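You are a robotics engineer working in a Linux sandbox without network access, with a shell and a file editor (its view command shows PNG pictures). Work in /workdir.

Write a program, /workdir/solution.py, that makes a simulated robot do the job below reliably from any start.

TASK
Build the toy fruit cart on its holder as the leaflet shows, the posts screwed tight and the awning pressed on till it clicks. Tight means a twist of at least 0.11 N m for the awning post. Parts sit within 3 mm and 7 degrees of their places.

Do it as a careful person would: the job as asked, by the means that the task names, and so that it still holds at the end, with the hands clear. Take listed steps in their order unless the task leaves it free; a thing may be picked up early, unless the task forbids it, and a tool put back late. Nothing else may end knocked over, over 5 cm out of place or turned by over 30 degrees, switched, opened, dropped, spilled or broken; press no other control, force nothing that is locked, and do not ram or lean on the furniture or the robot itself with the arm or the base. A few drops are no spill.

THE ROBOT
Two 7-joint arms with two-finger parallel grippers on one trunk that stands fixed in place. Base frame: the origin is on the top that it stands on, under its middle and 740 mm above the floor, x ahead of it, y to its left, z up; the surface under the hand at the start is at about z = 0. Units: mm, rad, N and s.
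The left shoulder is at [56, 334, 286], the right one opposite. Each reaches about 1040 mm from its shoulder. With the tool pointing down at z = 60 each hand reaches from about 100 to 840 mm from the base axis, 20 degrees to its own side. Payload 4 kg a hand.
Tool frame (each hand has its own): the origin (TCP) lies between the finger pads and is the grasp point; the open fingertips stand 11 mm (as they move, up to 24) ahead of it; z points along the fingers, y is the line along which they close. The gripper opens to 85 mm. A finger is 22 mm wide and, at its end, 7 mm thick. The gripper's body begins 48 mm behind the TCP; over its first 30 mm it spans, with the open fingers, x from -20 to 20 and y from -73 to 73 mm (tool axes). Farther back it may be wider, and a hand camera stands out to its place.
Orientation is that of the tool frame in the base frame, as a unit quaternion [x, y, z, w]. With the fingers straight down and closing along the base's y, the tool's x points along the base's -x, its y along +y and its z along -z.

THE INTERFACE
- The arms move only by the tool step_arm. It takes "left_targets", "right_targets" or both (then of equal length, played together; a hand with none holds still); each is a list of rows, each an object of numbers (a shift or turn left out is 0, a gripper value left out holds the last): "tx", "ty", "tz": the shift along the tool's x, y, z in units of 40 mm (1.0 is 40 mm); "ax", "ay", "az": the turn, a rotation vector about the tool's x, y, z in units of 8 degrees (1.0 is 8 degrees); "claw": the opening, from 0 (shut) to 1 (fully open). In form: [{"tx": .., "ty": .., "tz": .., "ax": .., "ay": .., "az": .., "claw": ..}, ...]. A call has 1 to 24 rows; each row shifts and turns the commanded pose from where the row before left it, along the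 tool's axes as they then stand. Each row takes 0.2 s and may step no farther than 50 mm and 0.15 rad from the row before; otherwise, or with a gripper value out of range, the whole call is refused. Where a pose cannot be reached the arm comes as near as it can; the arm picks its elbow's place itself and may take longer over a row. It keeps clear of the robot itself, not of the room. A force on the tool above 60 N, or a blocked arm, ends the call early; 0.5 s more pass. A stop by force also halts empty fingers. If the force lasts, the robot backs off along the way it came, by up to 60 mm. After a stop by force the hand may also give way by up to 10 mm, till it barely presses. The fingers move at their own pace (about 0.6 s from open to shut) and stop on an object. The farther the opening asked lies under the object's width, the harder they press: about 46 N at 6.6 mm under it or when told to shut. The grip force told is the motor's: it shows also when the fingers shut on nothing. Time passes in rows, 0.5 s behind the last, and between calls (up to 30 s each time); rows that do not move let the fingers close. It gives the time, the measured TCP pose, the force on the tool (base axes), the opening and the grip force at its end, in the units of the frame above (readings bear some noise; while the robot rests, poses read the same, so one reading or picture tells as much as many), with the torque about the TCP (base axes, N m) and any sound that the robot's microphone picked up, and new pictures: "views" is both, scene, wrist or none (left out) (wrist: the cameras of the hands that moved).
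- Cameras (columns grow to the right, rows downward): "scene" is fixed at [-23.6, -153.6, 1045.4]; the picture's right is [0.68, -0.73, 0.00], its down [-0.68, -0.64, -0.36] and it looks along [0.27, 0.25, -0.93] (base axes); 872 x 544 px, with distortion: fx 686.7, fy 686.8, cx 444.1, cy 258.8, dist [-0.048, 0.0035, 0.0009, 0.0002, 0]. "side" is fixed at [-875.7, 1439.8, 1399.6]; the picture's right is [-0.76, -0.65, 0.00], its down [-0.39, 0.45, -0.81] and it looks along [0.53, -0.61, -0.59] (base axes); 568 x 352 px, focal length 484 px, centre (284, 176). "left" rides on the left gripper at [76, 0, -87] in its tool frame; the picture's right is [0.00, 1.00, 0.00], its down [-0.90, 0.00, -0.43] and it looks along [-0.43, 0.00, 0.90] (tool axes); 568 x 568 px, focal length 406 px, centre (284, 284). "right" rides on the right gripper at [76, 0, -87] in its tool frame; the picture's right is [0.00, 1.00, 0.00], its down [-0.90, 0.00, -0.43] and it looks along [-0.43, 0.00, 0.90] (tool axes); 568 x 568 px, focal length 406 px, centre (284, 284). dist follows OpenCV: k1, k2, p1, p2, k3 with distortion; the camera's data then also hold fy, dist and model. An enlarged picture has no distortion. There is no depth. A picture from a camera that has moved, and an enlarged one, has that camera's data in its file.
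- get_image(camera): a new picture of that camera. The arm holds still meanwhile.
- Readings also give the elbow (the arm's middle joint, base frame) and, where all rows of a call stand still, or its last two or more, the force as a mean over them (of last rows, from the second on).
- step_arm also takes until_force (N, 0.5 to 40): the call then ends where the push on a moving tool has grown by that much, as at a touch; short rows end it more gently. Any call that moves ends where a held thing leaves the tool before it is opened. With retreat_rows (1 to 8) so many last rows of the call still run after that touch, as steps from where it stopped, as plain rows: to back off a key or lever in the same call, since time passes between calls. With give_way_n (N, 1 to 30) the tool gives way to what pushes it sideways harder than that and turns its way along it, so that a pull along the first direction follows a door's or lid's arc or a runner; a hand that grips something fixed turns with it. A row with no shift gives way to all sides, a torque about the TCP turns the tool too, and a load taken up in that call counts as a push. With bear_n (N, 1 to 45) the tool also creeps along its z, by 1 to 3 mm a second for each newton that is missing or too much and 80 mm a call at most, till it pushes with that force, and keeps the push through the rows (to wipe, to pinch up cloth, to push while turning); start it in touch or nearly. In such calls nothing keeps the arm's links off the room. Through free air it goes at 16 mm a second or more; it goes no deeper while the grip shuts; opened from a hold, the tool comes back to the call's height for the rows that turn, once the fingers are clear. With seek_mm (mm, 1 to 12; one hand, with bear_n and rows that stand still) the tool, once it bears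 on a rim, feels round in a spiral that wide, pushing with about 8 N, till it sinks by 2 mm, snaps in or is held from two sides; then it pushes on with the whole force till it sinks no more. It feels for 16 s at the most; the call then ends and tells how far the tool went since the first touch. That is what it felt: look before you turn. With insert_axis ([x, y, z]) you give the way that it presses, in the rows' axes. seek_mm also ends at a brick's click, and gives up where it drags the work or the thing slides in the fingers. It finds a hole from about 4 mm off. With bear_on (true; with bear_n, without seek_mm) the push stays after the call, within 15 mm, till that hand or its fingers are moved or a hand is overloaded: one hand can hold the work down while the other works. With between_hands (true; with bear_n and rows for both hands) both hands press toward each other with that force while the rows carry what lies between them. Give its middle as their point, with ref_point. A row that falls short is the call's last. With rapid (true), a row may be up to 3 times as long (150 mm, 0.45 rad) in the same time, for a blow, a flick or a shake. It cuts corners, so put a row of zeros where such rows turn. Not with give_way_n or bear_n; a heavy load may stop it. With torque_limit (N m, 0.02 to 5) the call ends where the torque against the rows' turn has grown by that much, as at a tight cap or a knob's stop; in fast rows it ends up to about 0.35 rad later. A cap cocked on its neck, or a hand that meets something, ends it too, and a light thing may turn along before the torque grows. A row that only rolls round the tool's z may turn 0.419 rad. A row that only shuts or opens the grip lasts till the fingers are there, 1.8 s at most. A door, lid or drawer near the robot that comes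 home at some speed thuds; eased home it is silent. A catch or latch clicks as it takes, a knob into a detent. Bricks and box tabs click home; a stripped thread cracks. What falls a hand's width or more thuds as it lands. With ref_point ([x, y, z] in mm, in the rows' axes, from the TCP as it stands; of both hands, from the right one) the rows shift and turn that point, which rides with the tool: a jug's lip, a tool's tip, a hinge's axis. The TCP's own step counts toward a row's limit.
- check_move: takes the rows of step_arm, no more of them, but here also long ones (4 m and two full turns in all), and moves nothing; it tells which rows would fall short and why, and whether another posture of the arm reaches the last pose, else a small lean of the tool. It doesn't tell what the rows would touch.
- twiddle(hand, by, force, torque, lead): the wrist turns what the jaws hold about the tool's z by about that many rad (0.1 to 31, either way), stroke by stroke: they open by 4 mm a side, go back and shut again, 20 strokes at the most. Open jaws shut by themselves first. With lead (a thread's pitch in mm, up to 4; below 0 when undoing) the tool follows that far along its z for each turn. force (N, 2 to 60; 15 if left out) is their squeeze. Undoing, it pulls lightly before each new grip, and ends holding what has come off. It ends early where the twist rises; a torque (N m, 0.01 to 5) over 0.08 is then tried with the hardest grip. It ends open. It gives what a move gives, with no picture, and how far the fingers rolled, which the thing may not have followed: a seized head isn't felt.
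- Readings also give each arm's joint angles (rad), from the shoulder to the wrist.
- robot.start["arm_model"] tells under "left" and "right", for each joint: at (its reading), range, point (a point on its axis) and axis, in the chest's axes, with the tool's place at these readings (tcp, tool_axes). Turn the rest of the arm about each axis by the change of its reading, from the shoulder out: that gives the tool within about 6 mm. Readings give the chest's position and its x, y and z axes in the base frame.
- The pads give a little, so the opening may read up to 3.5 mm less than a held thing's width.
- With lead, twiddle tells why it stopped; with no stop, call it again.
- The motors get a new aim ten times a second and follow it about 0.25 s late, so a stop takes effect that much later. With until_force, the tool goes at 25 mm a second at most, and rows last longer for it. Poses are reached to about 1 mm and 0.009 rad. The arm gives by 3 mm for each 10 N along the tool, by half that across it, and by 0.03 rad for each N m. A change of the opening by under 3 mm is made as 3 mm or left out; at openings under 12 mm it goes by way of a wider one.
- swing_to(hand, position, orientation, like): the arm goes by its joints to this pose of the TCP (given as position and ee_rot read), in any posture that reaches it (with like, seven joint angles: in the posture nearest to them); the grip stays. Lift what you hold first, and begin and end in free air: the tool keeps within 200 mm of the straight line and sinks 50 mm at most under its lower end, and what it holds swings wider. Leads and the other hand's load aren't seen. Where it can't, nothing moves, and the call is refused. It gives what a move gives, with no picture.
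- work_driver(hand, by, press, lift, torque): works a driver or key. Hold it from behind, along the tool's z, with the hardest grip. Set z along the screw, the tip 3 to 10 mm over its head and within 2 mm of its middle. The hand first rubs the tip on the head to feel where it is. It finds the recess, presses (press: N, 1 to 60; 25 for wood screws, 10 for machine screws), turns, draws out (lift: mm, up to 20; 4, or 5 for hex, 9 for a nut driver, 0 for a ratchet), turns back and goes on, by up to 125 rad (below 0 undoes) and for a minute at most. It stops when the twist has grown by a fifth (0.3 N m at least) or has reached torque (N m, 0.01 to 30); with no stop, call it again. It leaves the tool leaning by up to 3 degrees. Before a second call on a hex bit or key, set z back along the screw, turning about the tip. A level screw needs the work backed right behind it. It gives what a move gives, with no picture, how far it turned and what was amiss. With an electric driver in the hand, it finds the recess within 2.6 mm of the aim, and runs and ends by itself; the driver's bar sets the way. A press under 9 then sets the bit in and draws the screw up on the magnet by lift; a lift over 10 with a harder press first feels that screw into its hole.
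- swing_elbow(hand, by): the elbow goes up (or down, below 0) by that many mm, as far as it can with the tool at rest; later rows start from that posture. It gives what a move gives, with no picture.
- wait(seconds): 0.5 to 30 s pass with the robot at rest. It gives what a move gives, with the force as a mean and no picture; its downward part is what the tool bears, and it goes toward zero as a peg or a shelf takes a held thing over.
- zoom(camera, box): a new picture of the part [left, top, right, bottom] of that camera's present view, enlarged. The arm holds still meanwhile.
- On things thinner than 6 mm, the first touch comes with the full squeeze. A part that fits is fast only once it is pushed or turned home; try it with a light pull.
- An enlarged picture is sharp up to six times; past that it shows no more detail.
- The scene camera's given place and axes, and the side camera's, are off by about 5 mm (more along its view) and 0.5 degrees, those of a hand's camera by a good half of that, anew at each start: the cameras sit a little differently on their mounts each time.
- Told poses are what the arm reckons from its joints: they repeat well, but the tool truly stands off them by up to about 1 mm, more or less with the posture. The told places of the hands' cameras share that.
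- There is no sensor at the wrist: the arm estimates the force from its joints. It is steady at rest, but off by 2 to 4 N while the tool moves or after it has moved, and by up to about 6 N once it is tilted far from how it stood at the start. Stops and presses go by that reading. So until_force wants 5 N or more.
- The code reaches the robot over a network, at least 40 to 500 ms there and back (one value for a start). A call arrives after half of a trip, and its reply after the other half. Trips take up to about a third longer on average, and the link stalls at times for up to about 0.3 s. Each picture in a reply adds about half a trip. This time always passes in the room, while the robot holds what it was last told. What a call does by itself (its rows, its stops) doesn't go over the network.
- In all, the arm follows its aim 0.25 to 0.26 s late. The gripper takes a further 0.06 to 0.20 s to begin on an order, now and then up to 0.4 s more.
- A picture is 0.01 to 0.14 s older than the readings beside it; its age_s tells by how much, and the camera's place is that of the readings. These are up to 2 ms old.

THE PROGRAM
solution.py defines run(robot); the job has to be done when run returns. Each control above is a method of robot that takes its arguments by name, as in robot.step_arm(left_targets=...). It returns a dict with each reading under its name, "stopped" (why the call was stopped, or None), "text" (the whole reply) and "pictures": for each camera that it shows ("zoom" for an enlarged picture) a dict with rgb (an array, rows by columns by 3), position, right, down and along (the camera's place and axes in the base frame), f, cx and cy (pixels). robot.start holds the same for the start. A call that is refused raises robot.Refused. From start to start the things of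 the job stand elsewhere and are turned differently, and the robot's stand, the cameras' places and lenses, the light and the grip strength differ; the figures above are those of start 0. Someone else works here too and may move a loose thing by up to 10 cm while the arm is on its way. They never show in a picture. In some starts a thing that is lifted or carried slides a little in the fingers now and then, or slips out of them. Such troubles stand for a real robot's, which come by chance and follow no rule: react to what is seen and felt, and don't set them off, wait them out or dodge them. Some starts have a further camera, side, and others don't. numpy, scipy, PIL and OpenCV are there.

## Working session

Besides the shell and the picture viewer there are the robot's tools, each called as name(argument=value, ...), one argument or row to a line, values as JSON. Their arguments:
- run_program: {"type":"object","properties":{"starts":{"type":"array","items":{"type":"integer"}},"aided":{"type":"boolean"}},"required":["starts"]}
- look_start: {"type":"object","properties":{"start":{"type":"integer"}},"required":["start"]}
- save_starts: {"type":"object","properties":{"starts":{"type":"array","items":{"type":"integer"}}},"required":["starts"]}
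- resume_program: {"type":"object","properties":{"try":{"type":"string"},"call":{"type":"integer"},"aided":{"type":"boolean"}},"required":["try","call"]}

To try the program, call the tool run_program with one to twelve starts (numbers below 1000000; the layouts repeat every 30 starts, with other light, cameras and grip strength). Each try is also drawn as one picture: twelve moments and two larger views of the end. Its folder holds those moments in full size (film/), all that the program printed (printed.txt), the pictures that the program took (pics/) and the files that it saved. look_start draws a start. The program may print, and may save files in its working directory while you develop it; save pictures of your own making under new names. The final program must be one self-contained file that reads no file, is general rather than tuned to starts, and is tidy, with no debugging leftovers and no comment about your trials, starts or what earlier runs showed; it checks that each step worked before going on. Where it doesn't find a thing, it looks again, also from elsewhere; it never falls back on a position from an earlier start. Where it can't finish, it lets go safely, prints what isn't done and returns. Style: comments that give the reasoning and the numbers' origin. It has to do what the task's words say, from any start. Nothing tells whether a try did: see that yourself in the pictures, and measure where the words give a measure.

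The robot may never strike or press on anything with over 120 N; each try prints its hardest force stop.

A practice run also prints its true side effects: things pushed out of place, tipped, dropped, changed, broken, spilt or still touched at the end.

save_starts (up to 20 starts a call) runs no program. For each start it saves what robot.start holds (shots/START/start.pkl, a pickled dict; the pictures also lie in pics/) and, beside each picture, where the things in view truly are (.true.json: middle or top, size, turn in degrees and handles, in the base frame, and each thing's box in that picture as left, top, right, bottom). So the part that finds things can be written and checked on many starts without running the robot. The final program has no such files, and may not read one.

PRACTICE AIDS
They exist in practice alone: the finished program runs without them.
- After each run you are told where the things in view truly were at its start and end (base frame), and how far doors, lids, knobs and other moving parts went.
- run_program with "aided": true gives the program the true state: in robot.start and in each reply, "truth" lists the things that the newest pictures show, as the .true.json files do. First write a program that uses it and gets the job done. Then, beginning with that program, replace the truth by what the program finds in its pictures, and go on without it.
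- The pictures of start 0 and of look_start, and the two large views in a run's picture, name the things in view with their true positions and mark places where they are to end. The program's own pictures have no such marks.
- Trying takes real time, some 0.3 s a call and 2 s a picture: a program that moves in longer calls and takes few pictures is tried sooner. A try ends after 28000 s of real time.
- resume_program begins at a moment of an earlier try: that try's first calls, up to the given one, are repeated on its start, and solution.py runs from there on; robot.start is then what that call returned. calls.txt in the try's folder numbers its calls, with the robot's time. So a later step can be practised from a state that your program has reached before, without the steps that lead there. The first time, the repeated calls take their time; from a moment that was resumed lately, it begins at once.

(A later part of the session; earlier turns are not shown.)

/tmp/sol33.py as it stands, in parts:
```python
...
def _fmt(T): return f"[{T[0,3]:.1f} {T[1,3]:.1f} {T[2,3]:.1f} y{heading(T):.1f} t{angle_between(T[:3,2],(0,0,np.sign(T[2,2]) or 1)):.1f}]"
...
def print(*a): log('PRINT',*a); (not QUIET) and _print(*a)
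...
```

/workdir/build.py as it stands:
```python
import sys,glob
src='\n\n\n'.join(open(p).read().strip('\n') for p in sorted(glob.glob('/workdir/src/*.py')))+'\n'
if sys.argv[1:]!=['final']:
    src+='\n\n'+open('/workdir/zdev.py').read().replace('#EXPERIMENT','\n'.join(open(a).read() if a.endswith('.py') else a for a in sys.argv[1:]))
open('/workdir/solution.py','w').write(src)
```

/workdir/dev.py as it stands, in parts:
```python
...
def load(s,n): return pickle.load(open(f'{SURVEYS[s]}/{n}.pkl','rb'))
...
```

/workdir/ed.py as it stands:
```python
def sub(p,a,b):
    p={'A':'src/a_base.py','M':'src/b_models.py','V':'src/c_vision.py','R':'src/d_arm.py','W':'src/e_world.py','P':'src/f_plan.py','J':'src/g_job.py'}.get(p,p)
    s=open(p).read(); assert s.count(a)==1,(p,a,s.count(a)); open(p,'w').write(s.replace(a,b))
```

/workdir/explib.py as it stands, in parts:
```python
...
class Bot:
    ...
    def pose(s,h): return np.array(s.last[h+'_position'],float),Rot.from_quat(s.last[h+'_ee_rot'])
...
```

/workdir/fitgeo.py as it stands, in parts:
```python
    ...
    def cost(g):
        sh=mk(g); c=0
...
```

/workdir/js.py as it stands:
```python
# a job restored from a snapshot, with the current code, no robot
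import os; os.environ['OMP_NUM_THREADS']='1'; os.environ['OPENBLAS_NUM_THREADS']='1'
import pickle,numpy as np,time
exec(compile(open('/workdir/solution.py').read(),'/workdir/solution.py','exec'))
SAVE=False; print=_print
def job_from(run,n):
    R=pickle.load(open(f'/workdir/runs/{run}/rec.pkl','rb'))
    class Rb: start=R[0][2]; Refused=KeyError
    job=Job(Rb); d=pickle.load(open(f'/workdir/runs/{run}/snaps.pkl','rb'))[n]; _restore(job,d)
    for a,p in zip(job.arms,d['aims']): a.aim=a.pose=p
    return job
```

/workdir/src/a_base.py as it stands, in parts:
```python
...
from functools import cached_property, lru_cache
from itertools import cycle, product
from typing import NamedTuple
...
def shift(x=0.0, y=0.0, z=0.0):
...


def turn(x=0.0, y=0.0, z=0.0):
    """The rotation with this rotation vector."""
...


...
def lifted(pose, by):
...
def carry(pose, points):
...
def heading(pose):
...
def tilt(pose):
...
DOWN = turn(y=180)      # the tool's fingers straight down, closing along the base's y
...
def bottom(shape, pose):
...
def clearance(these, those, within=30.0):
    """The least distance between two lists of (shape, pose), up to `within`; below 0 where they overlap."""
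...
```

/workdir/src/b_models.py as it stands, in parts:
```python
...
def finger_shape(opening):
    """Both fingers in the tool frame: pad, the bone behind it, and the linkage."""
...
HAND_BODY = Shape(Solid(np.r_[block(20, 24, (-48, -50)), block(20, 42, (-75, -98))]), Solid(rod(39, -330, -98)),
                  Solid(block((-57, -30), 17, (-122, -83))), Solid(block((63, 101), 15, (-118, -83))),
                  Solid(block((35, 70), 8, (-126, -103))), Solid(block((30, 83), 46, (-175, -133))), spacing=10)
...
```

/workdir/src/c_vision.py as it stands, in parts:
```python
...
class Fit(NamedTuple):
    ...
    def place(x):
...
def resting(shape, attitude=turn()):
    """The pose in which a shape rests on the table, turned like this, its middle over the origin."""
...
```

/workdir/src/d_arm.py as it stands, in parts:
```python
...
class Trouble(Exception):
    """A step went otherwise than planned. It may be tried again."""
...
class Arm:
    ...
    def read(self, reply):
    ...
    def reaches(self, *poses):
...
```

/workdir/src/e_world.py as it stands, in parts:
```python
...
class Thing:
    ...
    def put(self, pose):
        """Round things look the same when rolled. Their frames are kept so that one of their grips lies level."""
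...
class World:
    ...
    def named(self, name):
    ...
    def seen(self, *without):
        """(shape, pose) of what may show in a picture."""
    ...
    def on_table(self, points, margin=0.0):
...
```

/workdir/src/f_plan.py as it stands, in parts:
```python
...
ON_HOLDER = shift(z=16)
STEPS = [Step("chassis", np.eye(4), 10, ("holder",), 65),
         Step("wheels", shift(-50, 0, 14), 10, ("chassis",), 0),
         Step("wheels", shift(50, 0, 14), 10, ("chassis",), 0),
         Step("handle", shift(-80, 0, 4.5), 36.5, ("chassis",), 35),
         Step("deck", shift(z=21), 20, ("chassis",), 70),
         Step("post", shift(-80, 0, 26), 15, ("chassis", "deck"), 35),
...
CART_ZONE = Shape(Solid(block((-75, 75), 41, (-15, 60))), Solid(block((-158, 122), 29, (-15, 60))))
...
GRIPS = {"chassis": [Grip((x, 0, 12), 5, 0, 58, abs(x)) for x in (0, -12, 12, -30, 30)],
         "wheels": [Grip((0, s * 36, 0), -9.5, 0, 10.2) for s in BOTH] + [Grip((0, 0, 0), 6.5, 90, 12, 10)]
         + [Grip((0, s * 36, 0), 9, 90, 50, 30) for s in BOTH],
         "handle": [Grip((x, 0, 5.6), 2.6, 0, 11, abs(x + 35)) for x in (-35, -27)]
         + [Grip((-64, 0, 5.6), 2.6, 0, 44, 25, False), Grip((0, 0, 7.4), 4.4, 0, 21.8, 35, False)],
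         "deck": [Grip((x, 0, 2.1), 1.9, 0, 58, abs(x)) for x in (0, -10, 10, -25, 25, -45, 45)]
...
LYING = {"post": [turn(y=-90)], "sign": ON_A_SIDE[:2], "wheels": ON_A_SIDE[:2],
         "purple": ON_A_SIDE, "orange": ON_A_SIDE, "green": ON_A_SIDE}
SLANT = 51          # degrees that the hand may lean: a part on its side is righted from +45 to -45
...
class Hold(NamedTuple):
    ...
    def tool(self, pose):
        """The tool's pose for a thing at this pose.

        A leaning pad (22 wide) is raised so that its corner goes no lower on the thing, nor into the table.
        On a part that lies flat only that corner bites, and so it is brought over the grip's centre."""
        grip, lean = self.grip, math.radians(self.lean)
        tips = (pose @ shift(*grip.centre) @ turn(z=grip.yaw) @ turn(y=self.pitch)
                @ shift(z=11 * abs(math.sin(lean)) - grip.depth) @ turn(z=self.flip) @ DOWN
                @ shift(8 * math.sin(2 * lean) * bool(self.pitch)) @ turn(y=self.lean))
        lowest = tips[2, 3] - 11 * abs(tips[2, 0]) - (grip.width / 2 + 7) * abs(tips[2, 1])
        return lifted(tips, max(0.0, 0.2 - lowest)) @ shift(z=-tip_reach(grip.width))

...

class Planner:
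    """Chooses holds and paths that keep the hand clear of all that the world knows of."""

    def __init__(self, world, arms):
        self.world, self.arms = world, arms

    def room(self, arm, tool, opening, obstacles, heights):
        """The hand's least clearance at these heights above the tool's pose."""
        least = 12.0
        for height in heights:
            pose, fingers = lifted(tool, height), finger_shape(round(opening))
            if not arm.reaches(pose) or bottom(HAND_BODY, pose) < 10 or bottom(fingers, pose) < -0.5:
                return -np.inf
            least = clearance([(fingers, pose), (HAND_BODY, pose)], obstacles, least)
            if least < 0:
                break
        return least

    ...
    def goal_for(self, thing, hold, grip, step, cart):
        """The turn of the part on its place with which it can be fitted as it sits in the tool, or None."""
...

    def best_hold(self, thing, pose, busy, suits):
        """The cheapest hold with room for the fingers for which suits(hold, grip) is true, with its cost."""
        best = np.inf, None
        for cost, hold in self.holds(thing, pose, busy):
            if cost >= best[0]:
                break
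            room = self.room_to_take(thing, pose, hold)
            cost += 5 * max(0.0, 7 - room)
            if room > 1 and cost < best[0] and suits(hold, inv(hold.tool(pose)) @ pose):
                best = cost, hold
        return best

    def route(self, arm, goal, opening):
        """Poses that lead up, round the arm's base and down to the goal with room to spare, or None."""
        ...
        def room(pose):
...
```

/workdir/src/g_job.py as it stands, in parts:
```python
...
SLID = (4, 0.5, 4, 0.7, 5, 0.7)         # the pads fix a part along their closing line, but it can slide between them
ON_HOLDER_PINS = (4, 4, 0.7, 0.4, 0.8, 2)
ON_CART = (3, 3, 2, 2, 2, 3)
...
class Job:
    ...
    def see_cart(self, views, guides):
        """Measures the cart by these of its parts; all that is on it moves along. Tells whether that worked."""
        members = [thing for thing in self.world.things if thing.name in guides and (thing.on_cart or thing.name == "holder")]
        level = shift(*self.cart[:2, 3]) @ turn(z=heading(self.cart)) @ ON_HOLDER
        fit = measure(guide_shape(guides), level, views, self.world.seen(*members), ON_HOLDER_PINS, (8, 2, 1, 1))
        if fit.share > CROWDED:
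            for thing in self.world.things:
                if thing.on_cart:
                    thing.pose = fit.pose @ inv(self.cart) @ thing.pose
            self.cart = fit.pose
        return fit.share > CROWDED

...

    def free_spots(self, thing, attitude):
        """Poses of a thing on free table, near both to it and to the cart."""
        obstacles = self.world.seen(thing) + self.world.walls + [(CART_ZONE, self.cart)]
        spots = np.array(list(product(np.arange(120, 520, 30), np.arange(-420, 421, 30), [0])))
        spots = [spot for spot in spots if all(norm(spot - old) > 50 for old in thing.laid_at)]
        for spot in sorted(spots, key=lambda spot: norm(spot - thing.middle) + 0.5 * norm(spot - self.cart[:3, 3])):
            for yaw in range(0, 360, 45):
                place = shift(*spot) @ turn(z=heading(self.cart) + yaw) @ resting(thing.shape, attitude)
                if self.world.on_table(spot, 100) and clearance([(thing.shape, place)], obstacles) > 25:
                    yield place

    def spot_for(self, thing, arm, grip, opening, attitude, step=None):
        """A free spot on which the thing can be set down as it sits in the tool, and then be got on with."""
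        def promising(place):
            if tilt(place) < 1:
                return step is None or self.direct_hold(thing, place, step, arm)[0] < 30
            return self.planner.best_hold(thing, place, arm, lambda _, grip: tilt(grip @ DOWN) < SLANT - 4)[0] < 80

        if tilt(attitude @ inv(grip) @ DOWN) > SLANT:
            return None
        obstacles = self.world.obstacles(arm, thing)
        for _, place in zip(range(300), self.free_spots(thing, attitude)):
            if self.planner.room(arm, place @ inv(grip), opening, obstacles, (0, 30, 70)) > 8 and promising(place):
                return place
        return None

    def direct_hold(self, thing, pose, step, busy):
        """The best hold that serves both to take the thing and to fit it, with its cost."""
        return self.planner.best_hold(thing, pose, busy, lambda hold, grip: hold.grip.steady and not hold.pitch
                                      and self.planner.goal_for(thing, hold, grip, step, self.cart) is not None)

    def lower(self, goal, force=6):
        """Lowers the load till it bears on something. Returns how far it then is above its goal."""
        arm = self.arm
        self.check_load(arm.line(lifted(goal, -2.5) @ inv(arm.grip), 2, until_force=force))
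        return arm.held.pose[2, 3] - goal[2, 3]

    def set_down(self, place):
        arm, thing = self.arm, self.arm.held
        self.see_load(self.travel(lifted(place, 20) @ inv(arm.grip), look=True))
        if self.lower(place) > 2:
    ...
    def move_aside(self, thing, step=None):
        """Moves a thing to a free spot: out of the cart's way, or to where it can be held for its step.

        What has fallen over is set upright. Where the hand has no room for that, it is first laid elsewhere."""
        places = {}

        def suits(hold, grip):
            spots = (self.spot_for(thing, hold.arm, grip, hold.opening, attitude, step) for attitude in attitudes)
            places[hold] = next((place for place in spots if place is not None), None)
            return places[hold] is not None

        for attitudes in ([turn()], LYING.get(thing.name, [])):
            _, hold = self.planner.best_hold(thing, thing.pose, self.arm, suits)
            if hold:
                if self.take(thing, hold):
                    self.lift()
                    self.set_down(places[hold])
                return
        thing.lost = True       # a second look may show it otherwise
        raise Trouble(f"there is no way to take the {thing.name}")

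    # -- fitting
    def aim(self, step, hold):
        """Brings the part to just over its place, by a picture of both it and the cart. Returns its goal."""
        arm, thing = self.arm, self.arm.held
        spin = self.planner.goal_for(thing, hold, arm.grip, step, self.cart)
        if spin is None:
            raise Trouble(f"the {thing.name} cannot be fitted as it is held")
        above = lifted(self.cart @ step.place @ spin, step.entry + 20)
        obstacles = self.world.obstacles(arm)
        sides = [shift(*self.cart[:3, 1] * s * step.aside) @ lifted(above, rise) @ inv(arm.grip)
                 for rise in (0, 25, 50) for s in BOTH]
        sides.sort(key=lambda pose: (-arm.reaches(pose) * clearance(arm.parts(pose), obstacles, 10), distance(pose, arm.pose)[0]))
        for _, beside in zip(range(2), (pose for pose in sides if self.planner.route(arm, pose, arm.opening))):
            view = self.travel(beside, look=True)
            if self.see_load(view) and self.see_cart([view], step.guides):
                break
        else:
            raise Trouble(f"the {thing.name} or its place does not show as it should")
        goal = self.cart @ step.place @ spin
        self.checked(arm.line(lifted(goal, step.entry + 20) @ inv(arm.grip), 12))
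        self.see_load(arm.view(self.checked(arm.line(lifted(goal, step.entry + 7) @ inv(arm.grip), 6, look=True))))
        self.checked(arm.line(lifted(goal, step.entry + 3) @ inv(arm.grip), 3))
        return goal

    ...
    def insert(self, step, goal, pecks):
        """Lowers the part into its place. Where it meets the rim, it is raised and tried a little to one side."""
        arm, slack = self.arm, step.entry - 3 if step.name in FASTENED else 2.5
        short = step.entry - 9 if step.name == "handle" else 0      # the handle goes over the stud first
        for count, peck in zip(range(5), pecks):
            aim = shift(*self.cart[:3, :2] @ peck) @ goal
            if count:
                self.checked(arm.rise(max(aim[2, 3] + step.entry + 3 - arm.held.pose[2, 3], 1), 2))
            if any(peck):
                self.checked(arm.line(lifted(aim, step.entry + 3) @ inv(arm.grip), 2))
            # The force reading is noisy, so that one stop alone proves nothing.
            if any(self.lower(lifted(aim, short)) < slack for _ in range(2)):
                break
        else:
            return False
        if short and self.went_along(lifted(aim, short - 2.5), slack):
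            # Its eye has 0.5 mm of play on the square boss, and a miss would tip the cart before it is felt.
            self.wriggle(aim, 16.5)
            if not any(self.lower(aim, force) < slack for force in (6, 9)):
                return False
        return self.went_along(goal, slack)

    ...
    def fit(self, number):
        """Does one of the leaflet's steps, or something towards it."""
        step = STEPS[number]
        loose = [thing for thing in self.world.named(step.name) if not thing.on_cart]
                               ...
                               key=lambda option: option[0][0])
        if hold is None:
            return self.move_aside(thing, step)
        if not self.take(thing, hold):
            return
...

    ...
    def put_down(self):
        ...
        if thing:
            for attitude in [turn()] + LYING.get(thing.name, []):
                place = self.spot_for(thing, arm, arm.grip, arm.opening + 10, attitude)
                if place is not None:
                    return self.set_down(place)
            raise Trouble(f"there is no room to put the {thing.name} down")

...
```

```bash
cd /workdir && python3 - <<'E'
from ed import sub
sub('J','''        """Measures the cart by these of its parts; all that is on it moves along. Tells whether that worked."""
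        members = [thing for thing in self.world.things if thing.name in guides and (thing.on_cart or thing.name == "holder")]
        level = shift(*self.cart[:2, 3]) @ turn(z=heading(self.cart)) @ ON_HOLDER
''','''        """Measures the cart by these of its parts; all that is on it moves along. Tells whether that worked.

        Each fit starts afresh from the holder, which is fixed, so that a poor one does not mislead the next."""
        holder = self.world.named("holder")[0]
        members = [thing for thing in self.world.things if thing.name in guides and (thing.on_cart or thing is holder)]
        level = shift(*holder.pose[:2, 3]) @ turn(z=heading(holder.pose)) @ ON_HOLDER
''')
sub('J','ON_HOLDER_PINS = (4, 4, 0.7, 0.4, 0.8, 2)','ON_HOLDER_PINS = (2.5, 2.5, 0.7, 0.4, 0.8, 2)')
sub('J','''        if hold is None:
            return self.move_aside(thing, step)''','''        # With the hand leaning far, the camera sees the cart too flatly: a part is rather taken anew elsewhere.
        if hold is None or abs(hold.lean) > 32 and not thing.laid_at:
            return self.move_aside(thing, step)''')
sub('J','''        thing.lost = True       # a second look may show it otherwise
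''','''        thing.lost = True       # a second look may show it otherwise
        thing.laid_at.append(thing.middle * (1, 1, 0))
''')
sub('P','''        grip, lean = self.grip, math.radians(self.lean)
''','''        grip, lean = self.grip, math.radians(self.lean)
        flat = self.pitch != 0 and carry(pose, grip.centre)[2] < 12
''')
sub('P','shift(8 * math.sin(2 * lean) * bool(self.pitch))','shift(8 * math.sin(2 * lean) * flat)')
sub('P','''            pose, fingers = lifted(tool, height), finger_shape(round(opening))
            if not arm.reaches(pose) or bottom(HAND_BODY, pose) < 10 or bottom(fingers, pose) < -0.5:
                return -np.inf
            least = clearance([(fingers, pose), (HAND_BODY, pose)], obstacles, least)''','''            pose = lifted(tool, height)
            if not (arm.reaches(pose) and off_the_table(pose, opening)):
                return -np.inf
            least = clearance([(finger_shape(round(opening)), pose), (HAND_BODY, pose)], obstacles, least)''')
sub('P','''class Planner:''','''def off_the_table(tool, opening):
    return bottom(HAND_BODY, tool) >= 10 and bottom(finger_shape(round(opening)), tool) >= -0.5


class Planner:''')
sub('J','''        def promising(place):
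            if tilt(place) < 1:
                return step is None or self.direct_hold(thing, place, step, arm)[0] < 30
            return self.planner.best_hold(thing, place, arm, lambda _, grip: tilt(grip @ DOWN) < SLANT - 4)[0] < 80
''','''        def rights_it(hold, grip):
            return tilt(grip @ DOWN) < SLANT - 4 and off_the_table(resting(thing.shape) @ inv(grip), hold.opening)

        def promising(place):
            if tilt(place) < 1:
                return step is None or self.direct_hold(thing, place, step, arm)[0] < 30
            return self.planner.best_hold(thing, place, arm, rights_it)[0] < 80
''')
E
python3 build.py; grep -n "def resting" -A8 src/c_vision.py
cat > q14.py <<'E'
# can fallen parts be righted? planner only
exec(open('js.py').read())
import sys
run=sys.argv[1]
S=pickle.load(open(f'runs/{run}/snaps.pkl','rb'))
rng=np.random.default_rng(int(sys.argv[2]))
for name,num in (('wheels',1),('post',5),('green',9),('sign',11)):
    k=[k for k in S if S[k]['step']==num][-1]
    for ai,att in enumerate(LYING[name]):
      for rep in range(2):
        job=job_from(run,k); th=[t for t in job.world.named(name) if not t.on_cart][0]
        while True:
            p=shift(rng.uniform(120,500),rng.uniform(-350,350))@turn(z=rng.uniform(0,360))@resting(th.shape,att)
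            if clearance([(th.shape,p)],job.world.seen(th))>12: break
        th.put(p); trace=[]; t0=time.time()
        def take(thing,hold): trace.append(f'{hold.arm.name[0]} g{GRIPS[name].index(hold.grip)} l{hold.lean} f{hold.flip}'); job.arm=hold.arm; return True
        def set_down(place): th.laid_at.append(place[:3,3]*(1,1,0)); th.put(place); trace.append(_fmt(place))
        job.take=take; job.lift=lambda:None; job.set_down=set_down
        res='LOOP'
        for i in range(5):
            c,h=job.direct_hold(th,th.pose,STEPS[num],job.arm)
            if h: res=f'ok l{h.lean}'; break
            try: job.move_aside(th,STEPS[num])
            except Trouble as e: res='NO WAY'; break
        print(name,ai,_fmt(p),res,i,trace,round(time.time()-t0),flush=True)
E
(python3 q14.py 040_start223 1 > /tmp/a.txt 2>&1 &  python3 q14.py 040_start210 2 > /tmp/b.txt 2>&1; wait); cut -c1-230 /tmp/a.txt /tmp/b.txt | head -50
```

```text
310:def resting(shape, attitude=turn()):
311-    """The pose in which a shape rests on the table, turned like this, its middle over the origin."""
312-    return shift(*-carry(attitude, shape.middle)[:2], -bottom(shape, attitude)) @ attitude
313-
314-
315-def probes(shape, pose):
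316-    """Points just under the painted skin with their paints, and points on the table round its foot."""
317-    step = max(2.0, shape.radius / 25)
318-    line = np.arange(-shape.radius - 7 * step, shape.radius + 7 * step, step)
Still running in the background as job /tmp/bash_jobs.1000/3fd19da3aa37 (pid 11728).
```

```bash
cut -c1-230 /tmp/a.txt /tmp/b.txt | head -50
```

```text
(no output)
```

```bash
cd /workdir; pkill -INT -f q14.py; sleep 2; tail -32 /tmp/a.txt | grep -v "^    \|\^" | cut -c1-160; echo; tail -30 /tmp/b.txt | grep -v "^    \|\^" | cut -c1-160
```

```text
  File "/workdir/solution.py", line 1766, in <genexpr>
  File "/workdir/solution.py", line 1736, in spot_for
  File "/workdir/solution.py", line 1730, in promising
  File "/workdir/solution.py", line 1362, in best_hold
  File "/workdir/solution.py", line 1337, in room_to_take
  File "/workdir/solution.py", line 1311, in room
  File "/workdir/solution.py", line 952, in reaches
  File "/workdir/solution.py", line 952, in <genexpr>
  File "/workdir/solution.py", line 944, in posture
  File "scipy/spatial/transform/_rotation.pyx", line 1151, in scipy.spatial.transform._rotation.Rotation.from_matrix
KeyboardInterrupt
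```

```bash
cd /workdir && python3 - <<'E'
from ed import sub
s=open('src/g_job.py').read()
a=s.index('    def free_spots'); b=s.index('    def lower(self')
s=s[:a]+'''    def free_spots(self, thing, attitude):
        """Poses of a thing on free table, near both to it and to the cart."""
        obstacles = self.world.seen(thing) + self.world.walls + [(CART_ZONE, self.cart)]
        spots = np.array(list(product(np.arange(120, 520, 30), np.arange(-420, 421, 30), [0])))
        spots = [spot for spot in spots
                 if self.world.on_table(spot, 100) and all(norm(spot - old) > 50 for old in thing.laid_at)]
        spots.sort(key=lambda spot: norm(spot - thing.middle) + 0.5 * norm(spot - self.cart[:3, 3]))
        places = (shift(*spot) @ turn(z=heading(self.cart) + yaw) @ resting(thing.shape, attitude)
                  for spot in spots for yaw in range(0, 360, 45))
        return (place for place in places if clearance([(thing.shape, place)], obstacles) > 25)

    def spot_for(self, thing, arm, grip, opening, attitudes, step=None):
        """A free spot on which the thing can be set down as it sits in the tool, and then be got on with."""
        def allows(attitude, grip, opening, slant):
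            tool = resting(thing.shape, attitude) @ inv(grip)
            return tilt(tool @ DOWN) < slant and off_the_table(tool, opening)

        def promising(place):
            if tilt(place) < 1:
                return step is None or self.direct_hold(thing, place, step, arm, 30)[1]
            return self.planner.best_hold(thing, place, arm,
                                          lambda hold, grip: allows(turn(), grip, hold.opening, SLANT - 4), 100)[1]

        obstacles = self.world.obstacles(arm, thing)
        for attitude in attitudes:
            if allows(attitude, grip, opening, SLANT):
                roomy = (place for place in islice(self.free_spots(thing, attitude), 300)
                         if self.planner.room(arm, place @ inv(grip), opening, obstacles, (0, 30, 70)) > 8)
                for place in filter(promising, islice(roomy, 40)):
                    return place
        return None

    def direct_hold(self, thing, pose, step, busy, limit=np.inf):
        """The best hold that serves both to take the thing and to fit it, with its cost."""
        def suits(hold, grip):
            return (hold.grip.steady and not hold.pitch
                    and self.planner.goal_for(thing, hold, grip, step, self.cart) is not None)

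        return self.planner.best_hold(thing, pose, busy, suits, limit)

'''+s[b:]
open('src/g_job.py','w').write(s)
sub('J','''            spots = (self.spot_for(thing, hold.arm, grip, hold.opening, attitude, step) for attitude in attitudes)
            places[hold] = next((place for place in spots if place is not None), None)
''','''            places[hold] = self.spot_for(thing, hold.arm, grip, hold.opening, attitudes, step)
''')
sub('J','''            for attitude in [turn()] + LYING.get(thing.name, []):
                place = self.spot_for(thing, arm, arm.grip, arm.opening + 10, attitude)
                if place is not None:
                    return self.set_down(place)
            raise Trouble(f"there is no room to put the {thing.name} down")''','''            place = self.spot_for(thing, arm, arm.grip, arm.opening + 10, [turn()] + LYING.get(thing.name, []))
            if place is None:
                raise Trouble(f"there is no room to put the {thing.name} down")
            self.set_down(place)''')
sub('A','from itertools import cycle, product','from itertools import cycle, islice, product')
sub('P','''    def best_hold(self, thing, pose, busy, suits):
        """The cheapest hold with room for the fingers for which suits(hold, grip) is true, with its cost."""
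        best = np.inf, None''','''    def best_hold(self, thing, pose, busy, suits, limit=np.inf):
        """(cost, hold) of the cheapest hold under the limit that has room and for which suits(hold, grip) is true."""
        best = limit, None''')
sub('J','''        for _, beside in zip(range(2), (pose for pose in sides if self.planner.route(arm, pose, arm.opening))):''','''        for beside in islice((pose for pose in sides if self.planner.route(arm, pose, arm.opening)), 2):''')
sub('J','''        for count, peck in zip(range(5), pecks):''','''        for count, peck in enumerate(islice(pecks, 5)):''')
E
python3 build.py; (timeout 400 python3 q14.py 040_start223 1 > /tmp/a.txt 2>&1 &  timeout 400 python3 q14.py 040_start210 2 > /tmp/b.txt 2>&1; wait); cut -c1-230 /tmp/a.txt /tmp/b.txt | head -50
```

```text
wheels 0 [480.5 -131.7 41.3 y152.4 t90.0] ok l0 2 ['r g4 l0 f180', '[450.0 -120.0 41.3 y-0.1 t90.0]', 'r g4 l-40 f0', '[450.0 -360.0 24.9 y-0.1 t0.0]'] 7
wheels 0 [130.5 177.5 41.3 y-166.3 t90.0] ok l16 2 ['r g4 l0 f180', '[150.0 150.0 41.3 y-90.1 t90.0]', 'r g4 l-40 f0', '[120.0 210.0 24.9 y-90.1 t0.0]'] 4
wheels 1 [245.3 201.9 41.3 y109.2 t90.0] ok l0 1 ['r g3 l40 f0', '[210.0 270.0 24.9 y44.9 t0.0]'] 3
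wheels 1 [292.3 -256.2 41.3 y145.1 t90.0] ok l0 2 ['r g3 l0 f0', '[300.0 -270.0 41.3 y179.9 t90.0]', 'r g3 l-40 f180', '[450.0 -360.0 24.9 y179.9 t0.0]'] 10
post 0 [278.7 -247.8 10.8 y-10.8 t90.0] ok l0 1 ['l g0 l40 f180', '[180.0 -210.0 0.0 y-0.5 t0.0]'] 5
post 0 [82.4 33.8 10.8 y165.4 t90.0] ok l0 1 ['l g9 l40 f180', '[150.0 90.0 0.0 y-90.5 t0.0]'] 11
green 0 [155.7 107.9 22.4 y-53.1 t90.0] ok l0 2 ['r g1 l0 f0', '[165.0 240.1 22.4 y89.6 t90.0]', 'r g1 l-40 f0', '[210.0 270.0 0.0 y-135.4 t0.0]'] 8
green 0 [358.0 -159.9 22.4 y-57.6 t90.0] ok l8 2 ['r g1 l0 f180', '[250.7 250.5 22.4 y-45.4 t90.0]', 'l g1 l-49 f0', '[240.0 -390.0 0.0 y-45.4 t0.0]'] 12
green 1 [298.6 7.3 22.4 y-88.9 t90.0] ok l8 2 ['r g1 l0 f0', '[225.0 240.1 22.4 y-90.4 t90.0]', 'l g1 l-40 f180', '[240.0 -390.0 0.0 y134.6 t0.0]'] 13
green 1 [162.5 229.8 22.4 y-114.0 t90.0] ok l-8 1 ['r g1 l-40 f180', '[180.0 270.0 0.0 y89.6 t0.0]'] 2
green 2 [183.5 -281.1 20.4 y-52.1 t90.0] ok l-8 1 ['r g0 l-40 f180', '[510.0 -120.0 0.0 y89.6 t0.0]'] 2
green 2 [233.3 -333.2 20.4 y-127.5 t90.0] LOOP 4 ['l g0 l16 f180', '[280.5 409.3 20.4 y134.6 t90.0]', 'l g0 l-24 f0', '[250.7 250.5 20.4 y-135.4 t90.0]', 'r g0 l0 f0', '[229.3 289.5 20.4 y44.6 t90.0]', 'r g0 l0 f0', '[239.9 345.0 
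green 3 [142.4 114.1 20.4 y-29.1 t90.0] ok l-8 1 ['r g0 l-40 f0', '[150.0 240.0 0.0 y-0.4 t0.0]'] 2
green 3 [176.4 -73.7 20.4 y114.0 t90.0] ok l-8 2 ['l g0 l-45 f0', '[135.0 -269.9 20.4 y179.6 t90.0]', 'r g0 l-40 f0', '[510.0 -120.0 0.0 y-90.4 t0.0]'] 9
sign 0 [370.2 -241.3 2.5 y142.7 t90.0] ok l0 2 ['r g0 l0 f0', '[410.5 -210.1 2.5 y-90.2 t90.0]', 'l g0 l-40 f0', '[360.0 -180.0 0.0 y89.8 t0.0]'] 2
sign 0 [112.4 -184.3 2.5 y151.6 t90.0] ok l0 2 ['l g0 l0 f0', '[140.5 -150.1 2.5 y-90.2 t90.0]', 'l g0 l-40 f0', '[210.0 -150.0 0.0 y-90.2 t0.0]'] 2
sign 1 [174.3 108.2 2.5 y137.0 t90.0] NO WAY 0 [] 1
sign 1 [519.1 -178.9 2.5 y92.5 t90.0] ok l0 1 ['l g0 l-40 f180', '[480.0 -180.0 0.0 y-90.2 t0.0]'] 1
wheels 0 [219.4 -141.1 41.3 y-66.9 t90.0] ok l0 2 ['l g4 l0 f0', '[240.0 -120.0 41.3 y-90.1 t90.0]', 'l g4 l40 f180', '[240.0 -30.0 24.9 y179.9 t0.0]'] 5
wheels 0 [191.4 -311.4 41.3 y99.0 t90.0] ok l0 1 ['r g4 l-40 f0', '[300.0 -180.0 24.9 y-0.1 t0.0]'] 2
wheels 1 [268.8 -218.9 41.3 y124.5 t90.0] ok l0 2 ['l g3 l0 f0', '[270.0 -210.0 41.3 y-90.1 t90.0]', 'r g3 l-40 f180', '[300.0 -150.0 24.9 y44.9 t0.0]'] 5
wheels 1 [314.2 273.8 41.3 y-80.8 t90.0] ok l0 1 ['l g3 l-40 f180', '[240.0 -30.0 24.9 y-0.1 t0.0]'] 4
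post 0 [187.4 306.8 10.8 y169.5 t90.0] ok l0 1 ['r g0 l40 f180', '[240.0 300.0 0.0 y-45.1 t0.0]'] 5
post 0 [173.5 219.9 10.8 y-115.3 t90.0] ok l0 1 ['l g0 l-40 f0', '[240.0 120.0 0.0 y-0.1 t0.0]'] 3
green 0 [434.4 88.6 22.4 y146.4 t90.0] ok l0 1 ['l g1 l45 f180', '[240.0 60.0 0.0 y134.9 t0.0]'] 3
green 0 [296.3 263.2 22.4 y-139.1 t90.0] ok l0 2 ['r g1 l0 f0', '[270.0 285.0 22.4 y-0.1 t90.0]', 'l g1 l-40 f0', '[240.0 60.0 0.0 y134.9 t0.0]'] 5
green 1 [421.1 3.9 22.4 y-110.7 t90.0] ok l0 1 ['r g1 l45 f0', '[330.0 -120.0 0.0 y44.9 t0.0]'] 3
green 1 [263.5 12.8 22.4 y77.8 t90.0] ok l0 1 ['r g1 l45 f0', '[240.0 0.0 0.0 y-135.1 t0.0]'] 2
green 2 [162.7 -308.7 20.4 y-107.3 t90.0] ok l0 2 ['r g0 l-49 f0', '[190.6 -250.6 20.4 y134.9 t90.0]', 'r g0 l-49 f180', '[210.0 -90.0 0.0 y-45.1 t0.0]'] 29
green 2 [285.8 291.3 20.4 y-59.3 t90.0] ok l0 2 ['r g0 l0 f180', '[270.0 285.0 20.4 y-90.1 t90.0]', 'l g0 l-40 f180', '[240.0 60.0 0.0 y44.9 t0.0]'] 4
green 3 [253.8 323.4 20.4 y-146.9 t90.0] ok l0 2 ['r g0 l8 f0', '[270.0 315.0 20.4 y-90.1 t90.0]', 'l g0 l-49 f0', '[330.0 420.0 0.0 y89.9 t0.0]'] 10
green 3 [173.4 -232.3 20.4 y-142.6 t90.0] ok l0 1 ['r g0 l-45 f0', '[240.0 -90.0 0.0 y-0.1 t0.0]'] 1
sign 0 [180.6 -325.8 2.5 y-60.1 t90.0] ok l0 2 ['l g0 l-32 f180', '[230.5 -210.3 2.5 y-90.8 t90.0]', 'l g0 l45 f180', '[210.0 -150.0 0.0 y-90.8 t0.0]'] 65
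sign 0 [156.3 -55.1 2.5 y175.9 t90.0] ok l0 1 ['r g0 l-40 f0', '[210.0 -30.0 0.0 y44.2 t0.0]'] 1
sign 1 [332.8 322.3 2.5 y81.6 t90.0] ok l-8 2 ['l g0 l-8 f0', '[344.7 434.3 2.5 y134.2 t90.0]', 'r g0 l-40 f180', '[300.0 390.0 0.0 y44.2 t0.0]'] 17
sign 1 [212.5 294.6 2.5 y-77.6 t90.0] ok l-8 2 ['r g0 l0 f180', '[189.5 270.3 2.5 y-90.8 t90.0]', 'r g0 l-40 f180', '[240.0 180.0 0.0 y-90.8 t0.0]'] 28
```

```bash
cd /workdir && python3 - <<'E'
from ed import sub
sub('J','''            places[hold] = self.spot_for(thing, hold.arm, grip, hold.opening, attitudes, step)
''','''            places[hold] = self.spot_for(thing, hold.arm, grip, hold.opening, *wish)
''')
sub('J','''        for attitudes in ([turn()], LYING.get(thing.name, [])):
''','''        for wish in (([turn()], step), ([turn()], None), (LYING.get(thing.name, []), None)):
''')
E
python3 build.py; (timeout 400 python3 q14.py 040_start223 1 > /tmp/a.txt 2>&1 &  timeout 400 python3 q14.py 040_start237 3 > /tmp/b.txt 2>&1; wait); sed 's/\[[^]]*\]//' /tmp/a.txt /tmp/b.txt | cut -c1-24,1000 | paste - - - - | head; grep -h "LOOP\|NO WAY" /tmp/a.txt /tmp/b.txt | cut -c1-250; awk '{print $NF}' /tmp/a.txt /tmp/b.txt | sort -n | tail -3; python3 build.py 'PATIENCE=30;ROUNDS=150;DROP=(5,9,11)'
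```

```text
wheels 0  ok l0 2 ['r g4	wheels 0  ok l16 2 ['r g	wheels 1  ok l0 1 ['r g3	wheels 1  ok l0 2 ['r g3
post 0  ok l0 1 ['l g0 l	post 0  ok l0 1 ['l g9 l	green 0  ok l0 2 ['r g1 	green 0  ok l8 2 ['r g1 
green 1  ok l8 2 ['r g1 	green 1  ok l-8 1 ['r g1	green 2  ok l-8 1 ['r g0	green 2  ok l-8 2 ['l g0
green 3  ok l-8 1 ['r g0	green 3  ok l8 2 ['l g0 	sign 0  ok l0 2 ['r g0 l	sign 0  ok l0 2 ['l g0 l
sign 1  NO WAY 0 [] 1	sign 1  ok l0 1 ['l g0 l	wheels 0  ok l0 2 ['l g4	wheels 0  ok l0 2 ['l g4
wheels 1  ok l0 1 ['l g3	wheels 1  ok l0 1 ['r g3	post 0  ok l0 1 ['r g0 l	post 0  ok l0 1 ['r g0 l
green 0  ok l0 2 ['l g1 	green 0  ok l0 2 ['l g1 	green 1  ok l0 1 ['l g1 	green 1  ok l0 1 ['l g1 
green 2  ok l0 1 ['l g0 	green 2  ok l0 2 ['l g0 	green 3  ok l0 1 ['l g0 	green 3  ok l0 2 ['l g0 
sign 0  ok l0 1 ['r g0 l	sign 0  ok l0 2 ['l g0 l	sign 1  ok l0 1 ['r g0 l	sign 1  ok l0 1 ['r g0 l
sign 1 [174.3 108.2 2.5 y137.0 t90.0] NO WAY 0 [] 1
15
16
33
```

run_program(
  starts=[253,240,241,243,247,250],
)

```text
start 253: the program ran to its end; ended at 1758 s after 479 calls; force stops 0; side effects: none; picture: runs/041_start253/film.png
truly, at the start (base frame, mm): cart chassis middle [182.0, 312.0, 21.0], turned -96.0 degrees; wheel set middle [-22.0, 208.0, 25.0], turned -160.0 degrees; wheel set middle [242.0, 66.0, 25.0], turned -70.0 degrees; pull handle middle [154.0, -59.0, 8.0], turned 5.0 degrees; cart deck middle [332.0, 17.0, 5.0], turned -92.0 degrees; purple fruit punnet middle [194.0, -139.0, 15.0], turned 80.0 degrees; orange fruit punnet middle [163.0, -366.0, 15.0], turned 122.0 degrees; green fruit punnet middle [242.0, -307.0, 15.0], turned -138.0 degrees; fruit sign middle [364.0, 197.0, 25.0], turned -84.0 degrees; awning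 post middle [278.0, -196.0, 55.0], turned -53.0 degrees; awning post middle [340.0, -374.0, 55.0], turned -73.0 degrees; striped awning middle [448.0, -239.0, 18.0], turned -172.0 degrees; leaflet middle [515.0, 153.0, 133.0], turned -92.0 degrees; sign rest middle [364.0, 197.0, 7.0], turned -84.0 degrees; wheel rest middle [325.0, 330.0, 15.0], turned -90.0 degrees
truly, at the end (base frame, mm): cart chassis middle [245.0, 30.0, 37.0], turned -90.0 degrees; wheel set middle [245.0, 80.0, 30.0], turned 91.0 degrees; wheel set middle [246.0, -20.0, 30.0], turned -89.0 degrees; pull handle middle [242.0, 143.0, 28.0], turned -86.0 degrees; cart deck middle [245.0, 31.0, 42.0], turned 90.0 degrees; purple fruit punnet middle [244.0, 75.0, 57.0], turned 90.0 degrees; orange fruit punnet middle [246.0, 31.0, 57.0], turned -90.0 degrees; green fruit punnet middle [245.0, -13.0, 57.0], turned 90.0 degrees; fruit sign middle [245.0, 31.0, 170.0], turned 90.0 degrees; awning post middle [245.0, 110.0, 97.0], turned -144.0 degrees; awning post middle [245.0, -50.0, 97.0], turned -90.0 degrees; striped awning middle [245.0, 30.0, 145.0], turned -90.0 degrees

start 240: the program ran to its end; ended at 1169 s after 339 calls; force stops 0; side effects: none; picture: runs/041_start240/film.png
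truly, at the start (base frame, mm): cart chassis middle [228.0, 403.0, 21.0], turned -174.0 degrees; wheel set middle [283.0, 280.0, 25.0], turned 54.0 degrees; wheel set middle [43.0, 156.0, 25.0], turned 93.0 degrees; pull handle middle [187.0, 94.0, 8.0], turned 107.0 degrees; cart deck middle [432.0, 80.0, 5.0], turned -96.0 degrees; purple fruit punnet middle [331.0, -336.0, 15.0], turned -38.0 degrees; orange fruit punnet middle [181.0, -25.0, 15.0], turned -55.0 degrees; green fruit punnet middle [92.0, -95.0, 15.0], turned -32.0 degrees; fruit sign middle [422.0, 265.0, 25.0], turned -101.0 degrees; awning post middle [508.0, -259.0, 55.0], turned -105.0 degrees; awning post middle [438.0, -332.0, 55.0], turned -93.0 degrees; striped awning middle [506.0, -148.0, 18.0], turned -10.0 degrees; wheel rest middle [425.0, 380.0, 15.0], turned -90.0 degrees; leaflet middle [616.0, 213.0, 133.0], turned -91.0 degrees; sign rest middle [422.0, 265.0, 7.0], turned -101.0 degrees; taped carton middle [650.0, 570.0, 55.0], turned -88.0 degrees
truly, at the end (base frame, mm): cart chassis middle [345.0, 80.0, 37.0], turned -90.0 degrees; wheel set middle [345.0, 130.0, 30.0], turned -90.0 degrees; wheel set middle [346.0, 31.0, 30.0], turned -90.0 degrees; pull handle middle [345.0, 193.0, 28.0], turned -90.0 degrees; cart deck middle [345.0, 81.0, 42.0], turned 90.0 degrees; purple fruit punnet middle [345.0, 125.0, 57.0], turned 90.0 degrees; orange fruit punnet middle [345.0, 81.0, 57.0], turned 90.0 degrees; green fruit punnet middle [345.0, 37.0, 57.0], turned -90.0 degrees; fruit sign middle [481.0, 340.0, 5.0], turned 29.0 degrees; awning post middle [345.0, 0.0, 97.0], turned -6.0 degrees; awning post middle [345.0, 160.0, 97.0], turned -20.0 degrees; striped awning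 middle [345.0, 80.0, 145.0], turned 90.0 degrees; wheel rest middle [425.0, 381.0, 15.0], turned -90.0 degrees; sign rest middle [420.0, 265.0, 7.0], turned -101.0 degrees; leaflet middle [616.0, 213.0, 133.0], turned -91.0 degrees; taped carton middle [650.0, 570.0, 55.0], turned -88.0 degrees
EXC RuntimeError('dev stop, thrice the same')

start 241: the program ran to its end; ended at 759 s after 207 calls; force stops 0; side effects: none; picture: runs/041_start241/film.png
truly, at the start (base frame, mm): cart chassis middle [265.0, 375.0, 21.0], turned 103.0 degrees; wheel set middle [441.0, 437.0, 25.0], turned -47.0 degrees; wheel set middle [266.0, 188.0, 25.0], turned -133.0 degrees; pull handle middle [128.0, 39.0, 8.0], turned 121.0 degrees; cart deck middle [393.0, -38.0, 5.0], turned -93.0 degrees; purple fruit punnet middle [375.0, -198.0, 15.0], turned -16.0 degrees; orange fruit punnet middle [96.0, -175.0, 15.0], turned 95.0 degrees; green fruit punnet middle [216.0, -250.0, 15.0], turned -158.0 degrees; fruit sign middle [408.0, 110.0, 25.0], turned -107.0 degrees; awning post middle [281.0, -389.0, 55.0], turned -97.0 degrees; awning post middle [241.0, -338.0, 55.0], turned -95.0 degrees; striped awning middle [507.0, -316.0, 18.0], turned -14.0 degrees; leaflet middle [569.0, 120.0, 133.0], turned -90.0 degrees; sign rest middle [408.0, 110.0, 7.0], turned -107.0 degrees; wheel rest middle [375.0, 280.0, 15.0], turned -90.0 degrees
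truly, at the end (base frame, mm): cart chassis middle [295.0, -20.0, 37.0], turned -90.0 degrees; wheel set middle [295.0, -70.0, 30.0], turned -90.0 degrees; wheel set middle [296.0, 30.0, 30.0], turned 89.0 degrees; pull handle middle [296.0, 93.0, 28.0], turned -91.0 degrees; cart deck middle [296.0, -19.0, 42.0], turned 90.0 degrees; purple fruit punnet middle [375.0, -198.0, 15.0], turned -16.0 degrees; orange fruit punnet middle [96.0, -175.0, 15.0], turned 95.0 degrees; green fruit punnet middle [216.0, -250.0, 15.0], turned -158.0 degrees; fruit sign middle [408.0, 110.0, 25.0], turned -107.0 degrees; awning post middle [296.0, 60.0, 97.0], turned -1.0 degrees; awning post middle [118.0, 91.0, 10.0], turned -139.0 degrees; striped awning middle [507.0, -316.0, 18.0], turned -14.0 degrees; sign rest middle [408.0, 110.0, 7.0], turned -107.0 degrees; wheel rest middle [375.0, 280.0, 15.0], turned -90.0 degrees; leaflet middle [569.0, 120.0, 133.0], turned -90.0 degrees
EXC RuntimeError('dev stop, thrice the same')

start 243: the program ran to its end; ended at 1311 s after 369 calls; force stops 0; side effects: none; picture: runs/041_start243/film.png
truly, at the start (base frame, mm): cart chassis middle [307.0, 242.0, 21.0], turned -88.0 degrees; wheel set middle [459.0, 249.0, 26.0], turned -93.0 degrees; wheel set middle [420.0, 373.0, 25.0], turned 105.0 degrees; pull handle middle [243.0, 55.0, 8.0], turned 83.0 degrees; cart deck middle [459.0, -172.0, 5.0], turned -87.0 degrees; purple fruit punnet middle [316.0, -492.0, 15.0], turned 80.0 degrees; orange fruit punnet middle [183.0, -236.0, 15.0], turned -147.0 degrees; green fruit punnet middle [263.0, -373.0, 15.0], turned 12.0 degrees; fruit sign middle [382.0, 153.0, 25.0], turned -83.0 degrees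; awning post middle [360.0, -329.0, 55.0], turned -70.0 degrees; awning post middle [433.0, -448.0, 55.0], turned -103.0 degrees; striped awning middle [597.0, -376.0, 18.0], turned -13.0 degrees; leaflet middle [618.0, 39.0, 133.0], turned -91.0 degrees; sign rest middle [382.0, 153.0, 7.0], turned -83.0 degrees; wheel rest middle [458.0, 213.0, 15.0], turned -93.0 degrees
truly, at the end (base frame, mm): cart chassis middle [345.0, -70.0, 37.0], turned -90.0 degrees; wheel set middle [346.0, -20.0, 30.0], turned 90.0 degrees; wheel set middle [345.0, -119.0, 30.0], turned 90.0 degrees; pull handle middle [345.0, 43.0, 28.0], turned -91.0 degrees; cart deck middle [345.0, -70.0, 42.0], turned -90.0 degrees; purple fruit punnet middle [346.0, -26.0, 57.0], turned 90.0 degrees; orange fruit punnet middle [345.0, -70.0, 57.0], turned 89.0 degrees; green fruit punnet middle [345.0, -114.0, 57.0], turned -90.0 degrees; fruit sign middle [593.0, -274.0, 21.0], turned -70.0 degrees; awning post middle [344.0, -150.0, 97.0], turned -47.0 degrees; awning post middle [345.0, 10.0, 97.0], turned -7.0 degrees; striped awning middle [345.0, -70.0, 145.0], turned 90.0 degrees; sign rest middle [382.0, 153.0, 7.0], turned -83.0 degrees; wheel rest middle [458.0, 213.0, 15.0], turned -93.0 degrees
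EXC RuntimeError('dev stop')

start 247: the program ran to its end; ended at 1345 s after 370 calls; force stops 0; side effects: none; picture: runs/041_start247/film.png
truly, at the start (base frame, mm): cart chassis middle [292.0, 271.0, 21.0], turned -89.0 degrees; wheel set middle [422.0, 505.0, 25.0], turned 4.0 degrees; wheel set middle [412.0, 282.0, 26.0], turned -81.0 degrees; pull handle middle [167.0, 255.0, 8.0], turned 109.0 degrees; cart deck middle [430.0, -15.0, 5.0], turned -95.0 degrees; purple fruit punnet middle [215.0, -308.0, 15.0], turned 56.0 degrees; orange fruit punnet middle [203.0, 22.0, 15.0], turned -158.0 degrees; green fruit punnet middle [171.0, -146.0, 15.0], turned 8.0 degrees; fruit sign middle [444.0, 172.0, 25.0], turned -77.0 degrees; awning post middle [361.0, -169.0, 55.0], turned -110.0 degrees; awning post middle [294.0, -330.0, 55.0], turned -56.0 degrees; striped awning middle [586.0, -272.0, 18.0], turned 47.0 degrees; taped carton middle [650.0, 520.0, 55.0], turned -88.0 degrees; wheel rest middle [407.0, 317.0, 15.0], turned -81.0 degrees; leaflet middle [614.0, 155.0, 133.0], turned -89.0 degrees; sign rest middle [444.0, 172.0, 7.0], turned -77.0 degrees
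truly, at the end (base frame, mm): cart chassis middle [345.0, 30.0, 37.0], turned -90.0 degrees; wheel set middle [346.0, -20.0, 30.0], turned 91.0 degrees; wheel set middle [344.0, 80.0, 30.0], turned 91.0 degrees; pull handle middle [343.0, 143.0, 28.0], turned -88.0 degrees; cart deck middle [345.0, 30.0, 42.0], turned 90.0 degrees; purple fruit punnet middle [345.0, 73.0, 57.0], turned 90.0 degrees; orange fruit punnet middle [345.0, 29.0, 57.0], turned -90.0 degrees; green fruit punnet middle [345.0, -15.0, 57.0], turned 90.0 degrees; fruit sign middle [395.0, 218.0, 3.0], turned 148.0 degrees; awning post middle [345.0, -50.0, 97.0], turned 57.0 degrees; awning post middle [345.0, 110.0, 97.0], turned -143.0 degrees; striped awning middle [345.0, 30.0, 145.0], turned -90.0 degrees; sign rest middle [443.0, 172.0, 7.0], turned -74.0 degrees; wheel rest middle [407.0, 317.0, 15.0], turned -81.0 degrees; leaflet middle [614.0, 155.0, 133.0], turned -89.0 degrees
EXC RuntimeError('dev stop, thrice the same')

start 250: the program ran to its end; ended at 1398 s after 421 calls; force stops 0; side effects: none; picture: runs/041_start250/film.png
truly, at the start (base frame, mm): cart chassis middle [243.0, 457.0, 21.0], turned 138.0 degrees; wheel set middle [398.0, 560.0, 25.0], turned 51.0 degrees; wheel set middle [262.0, 242.0, 25.0], turned 134.0 degrees; pull handle middle [208.0, -30.0, 8.0], turned 77.0 degrees; cart deck middle [396.0, 43.0, 5.0], turned -79.0 degrees; purple fruit punnet middle [174.0, 107.0, 15.0], turned -22.0 degrees; orange fruit punnet middle [201.0, -245.0, 15.0], turned -81.0 degrees; green fruit punnet middle [495.0, -84.0, 15.0], turned 17.0 degrees; fruit sign middle [406.0, 247.0, 25.0], turned -57.0 degrees; awning post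 middle [284.0, -193.0, 55.0], turned -76.0 degrees; awning post middle [469.0, -216.0, 55.0], turned -120.0 degrees; striped awning middle [518.0, -354.0, 18.0], turned -122.0 degrees; leaflet middle [565.0, 208.0, 133.0], turned -91.0 degrees; sign rest middle [406.0, 247.0, 7.0], turned -57.0 degrees; wheel rest middle [375.0, 380.0, 15.0], turned -90.0 degrees
truly, at the end (base frame, mm): cart chassis middle [295.0, 81.0, 37.0], turned -90.0 degrees; wheel set middle [295.0, 131.0, 30.0], turned -90.0 degrees; wheel set middle [296.0, 31.0, 30.0], turned 90.0 degrees; pull handle middle [296.0, 194.0, 28.0], turned -92.0 degrees; cart deck middle [295.0, 80.0, 42.0], turned -90.0 degrees; purple fruit punnet middle [295.0, 125.0, 57.0], turned 90.0 degrees; orange fruit punnet middle [295.0, 81.0, 57.0], turned -90.0 degrees; green fruit punnet middle [294.0, 36.0, 57.0], turned 90.0 degrees; fruit sign middle [390.0, -31.0, 3.0], turned 180.0 degrees; awning post middle [295.0, 1.0, 97.0], turned -11.0 degrees; awning post middle [295.0, 161.0, 97.0], turned 156.0 degrees; striped awning middle [295.0, 81.0, 145.0], turned 90.0 degrees; leaflet middle [568.0, 211.0, 133.0], turned -91.0 degrees; sign rest middle [406.0, 247.0, 7.0], turned -57.0 degrees; wheel rest middle [375.0, 380.0, 15.0], turned -90.0 degrees
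EXC RuntimeError('dev stop, thrice the same')
```

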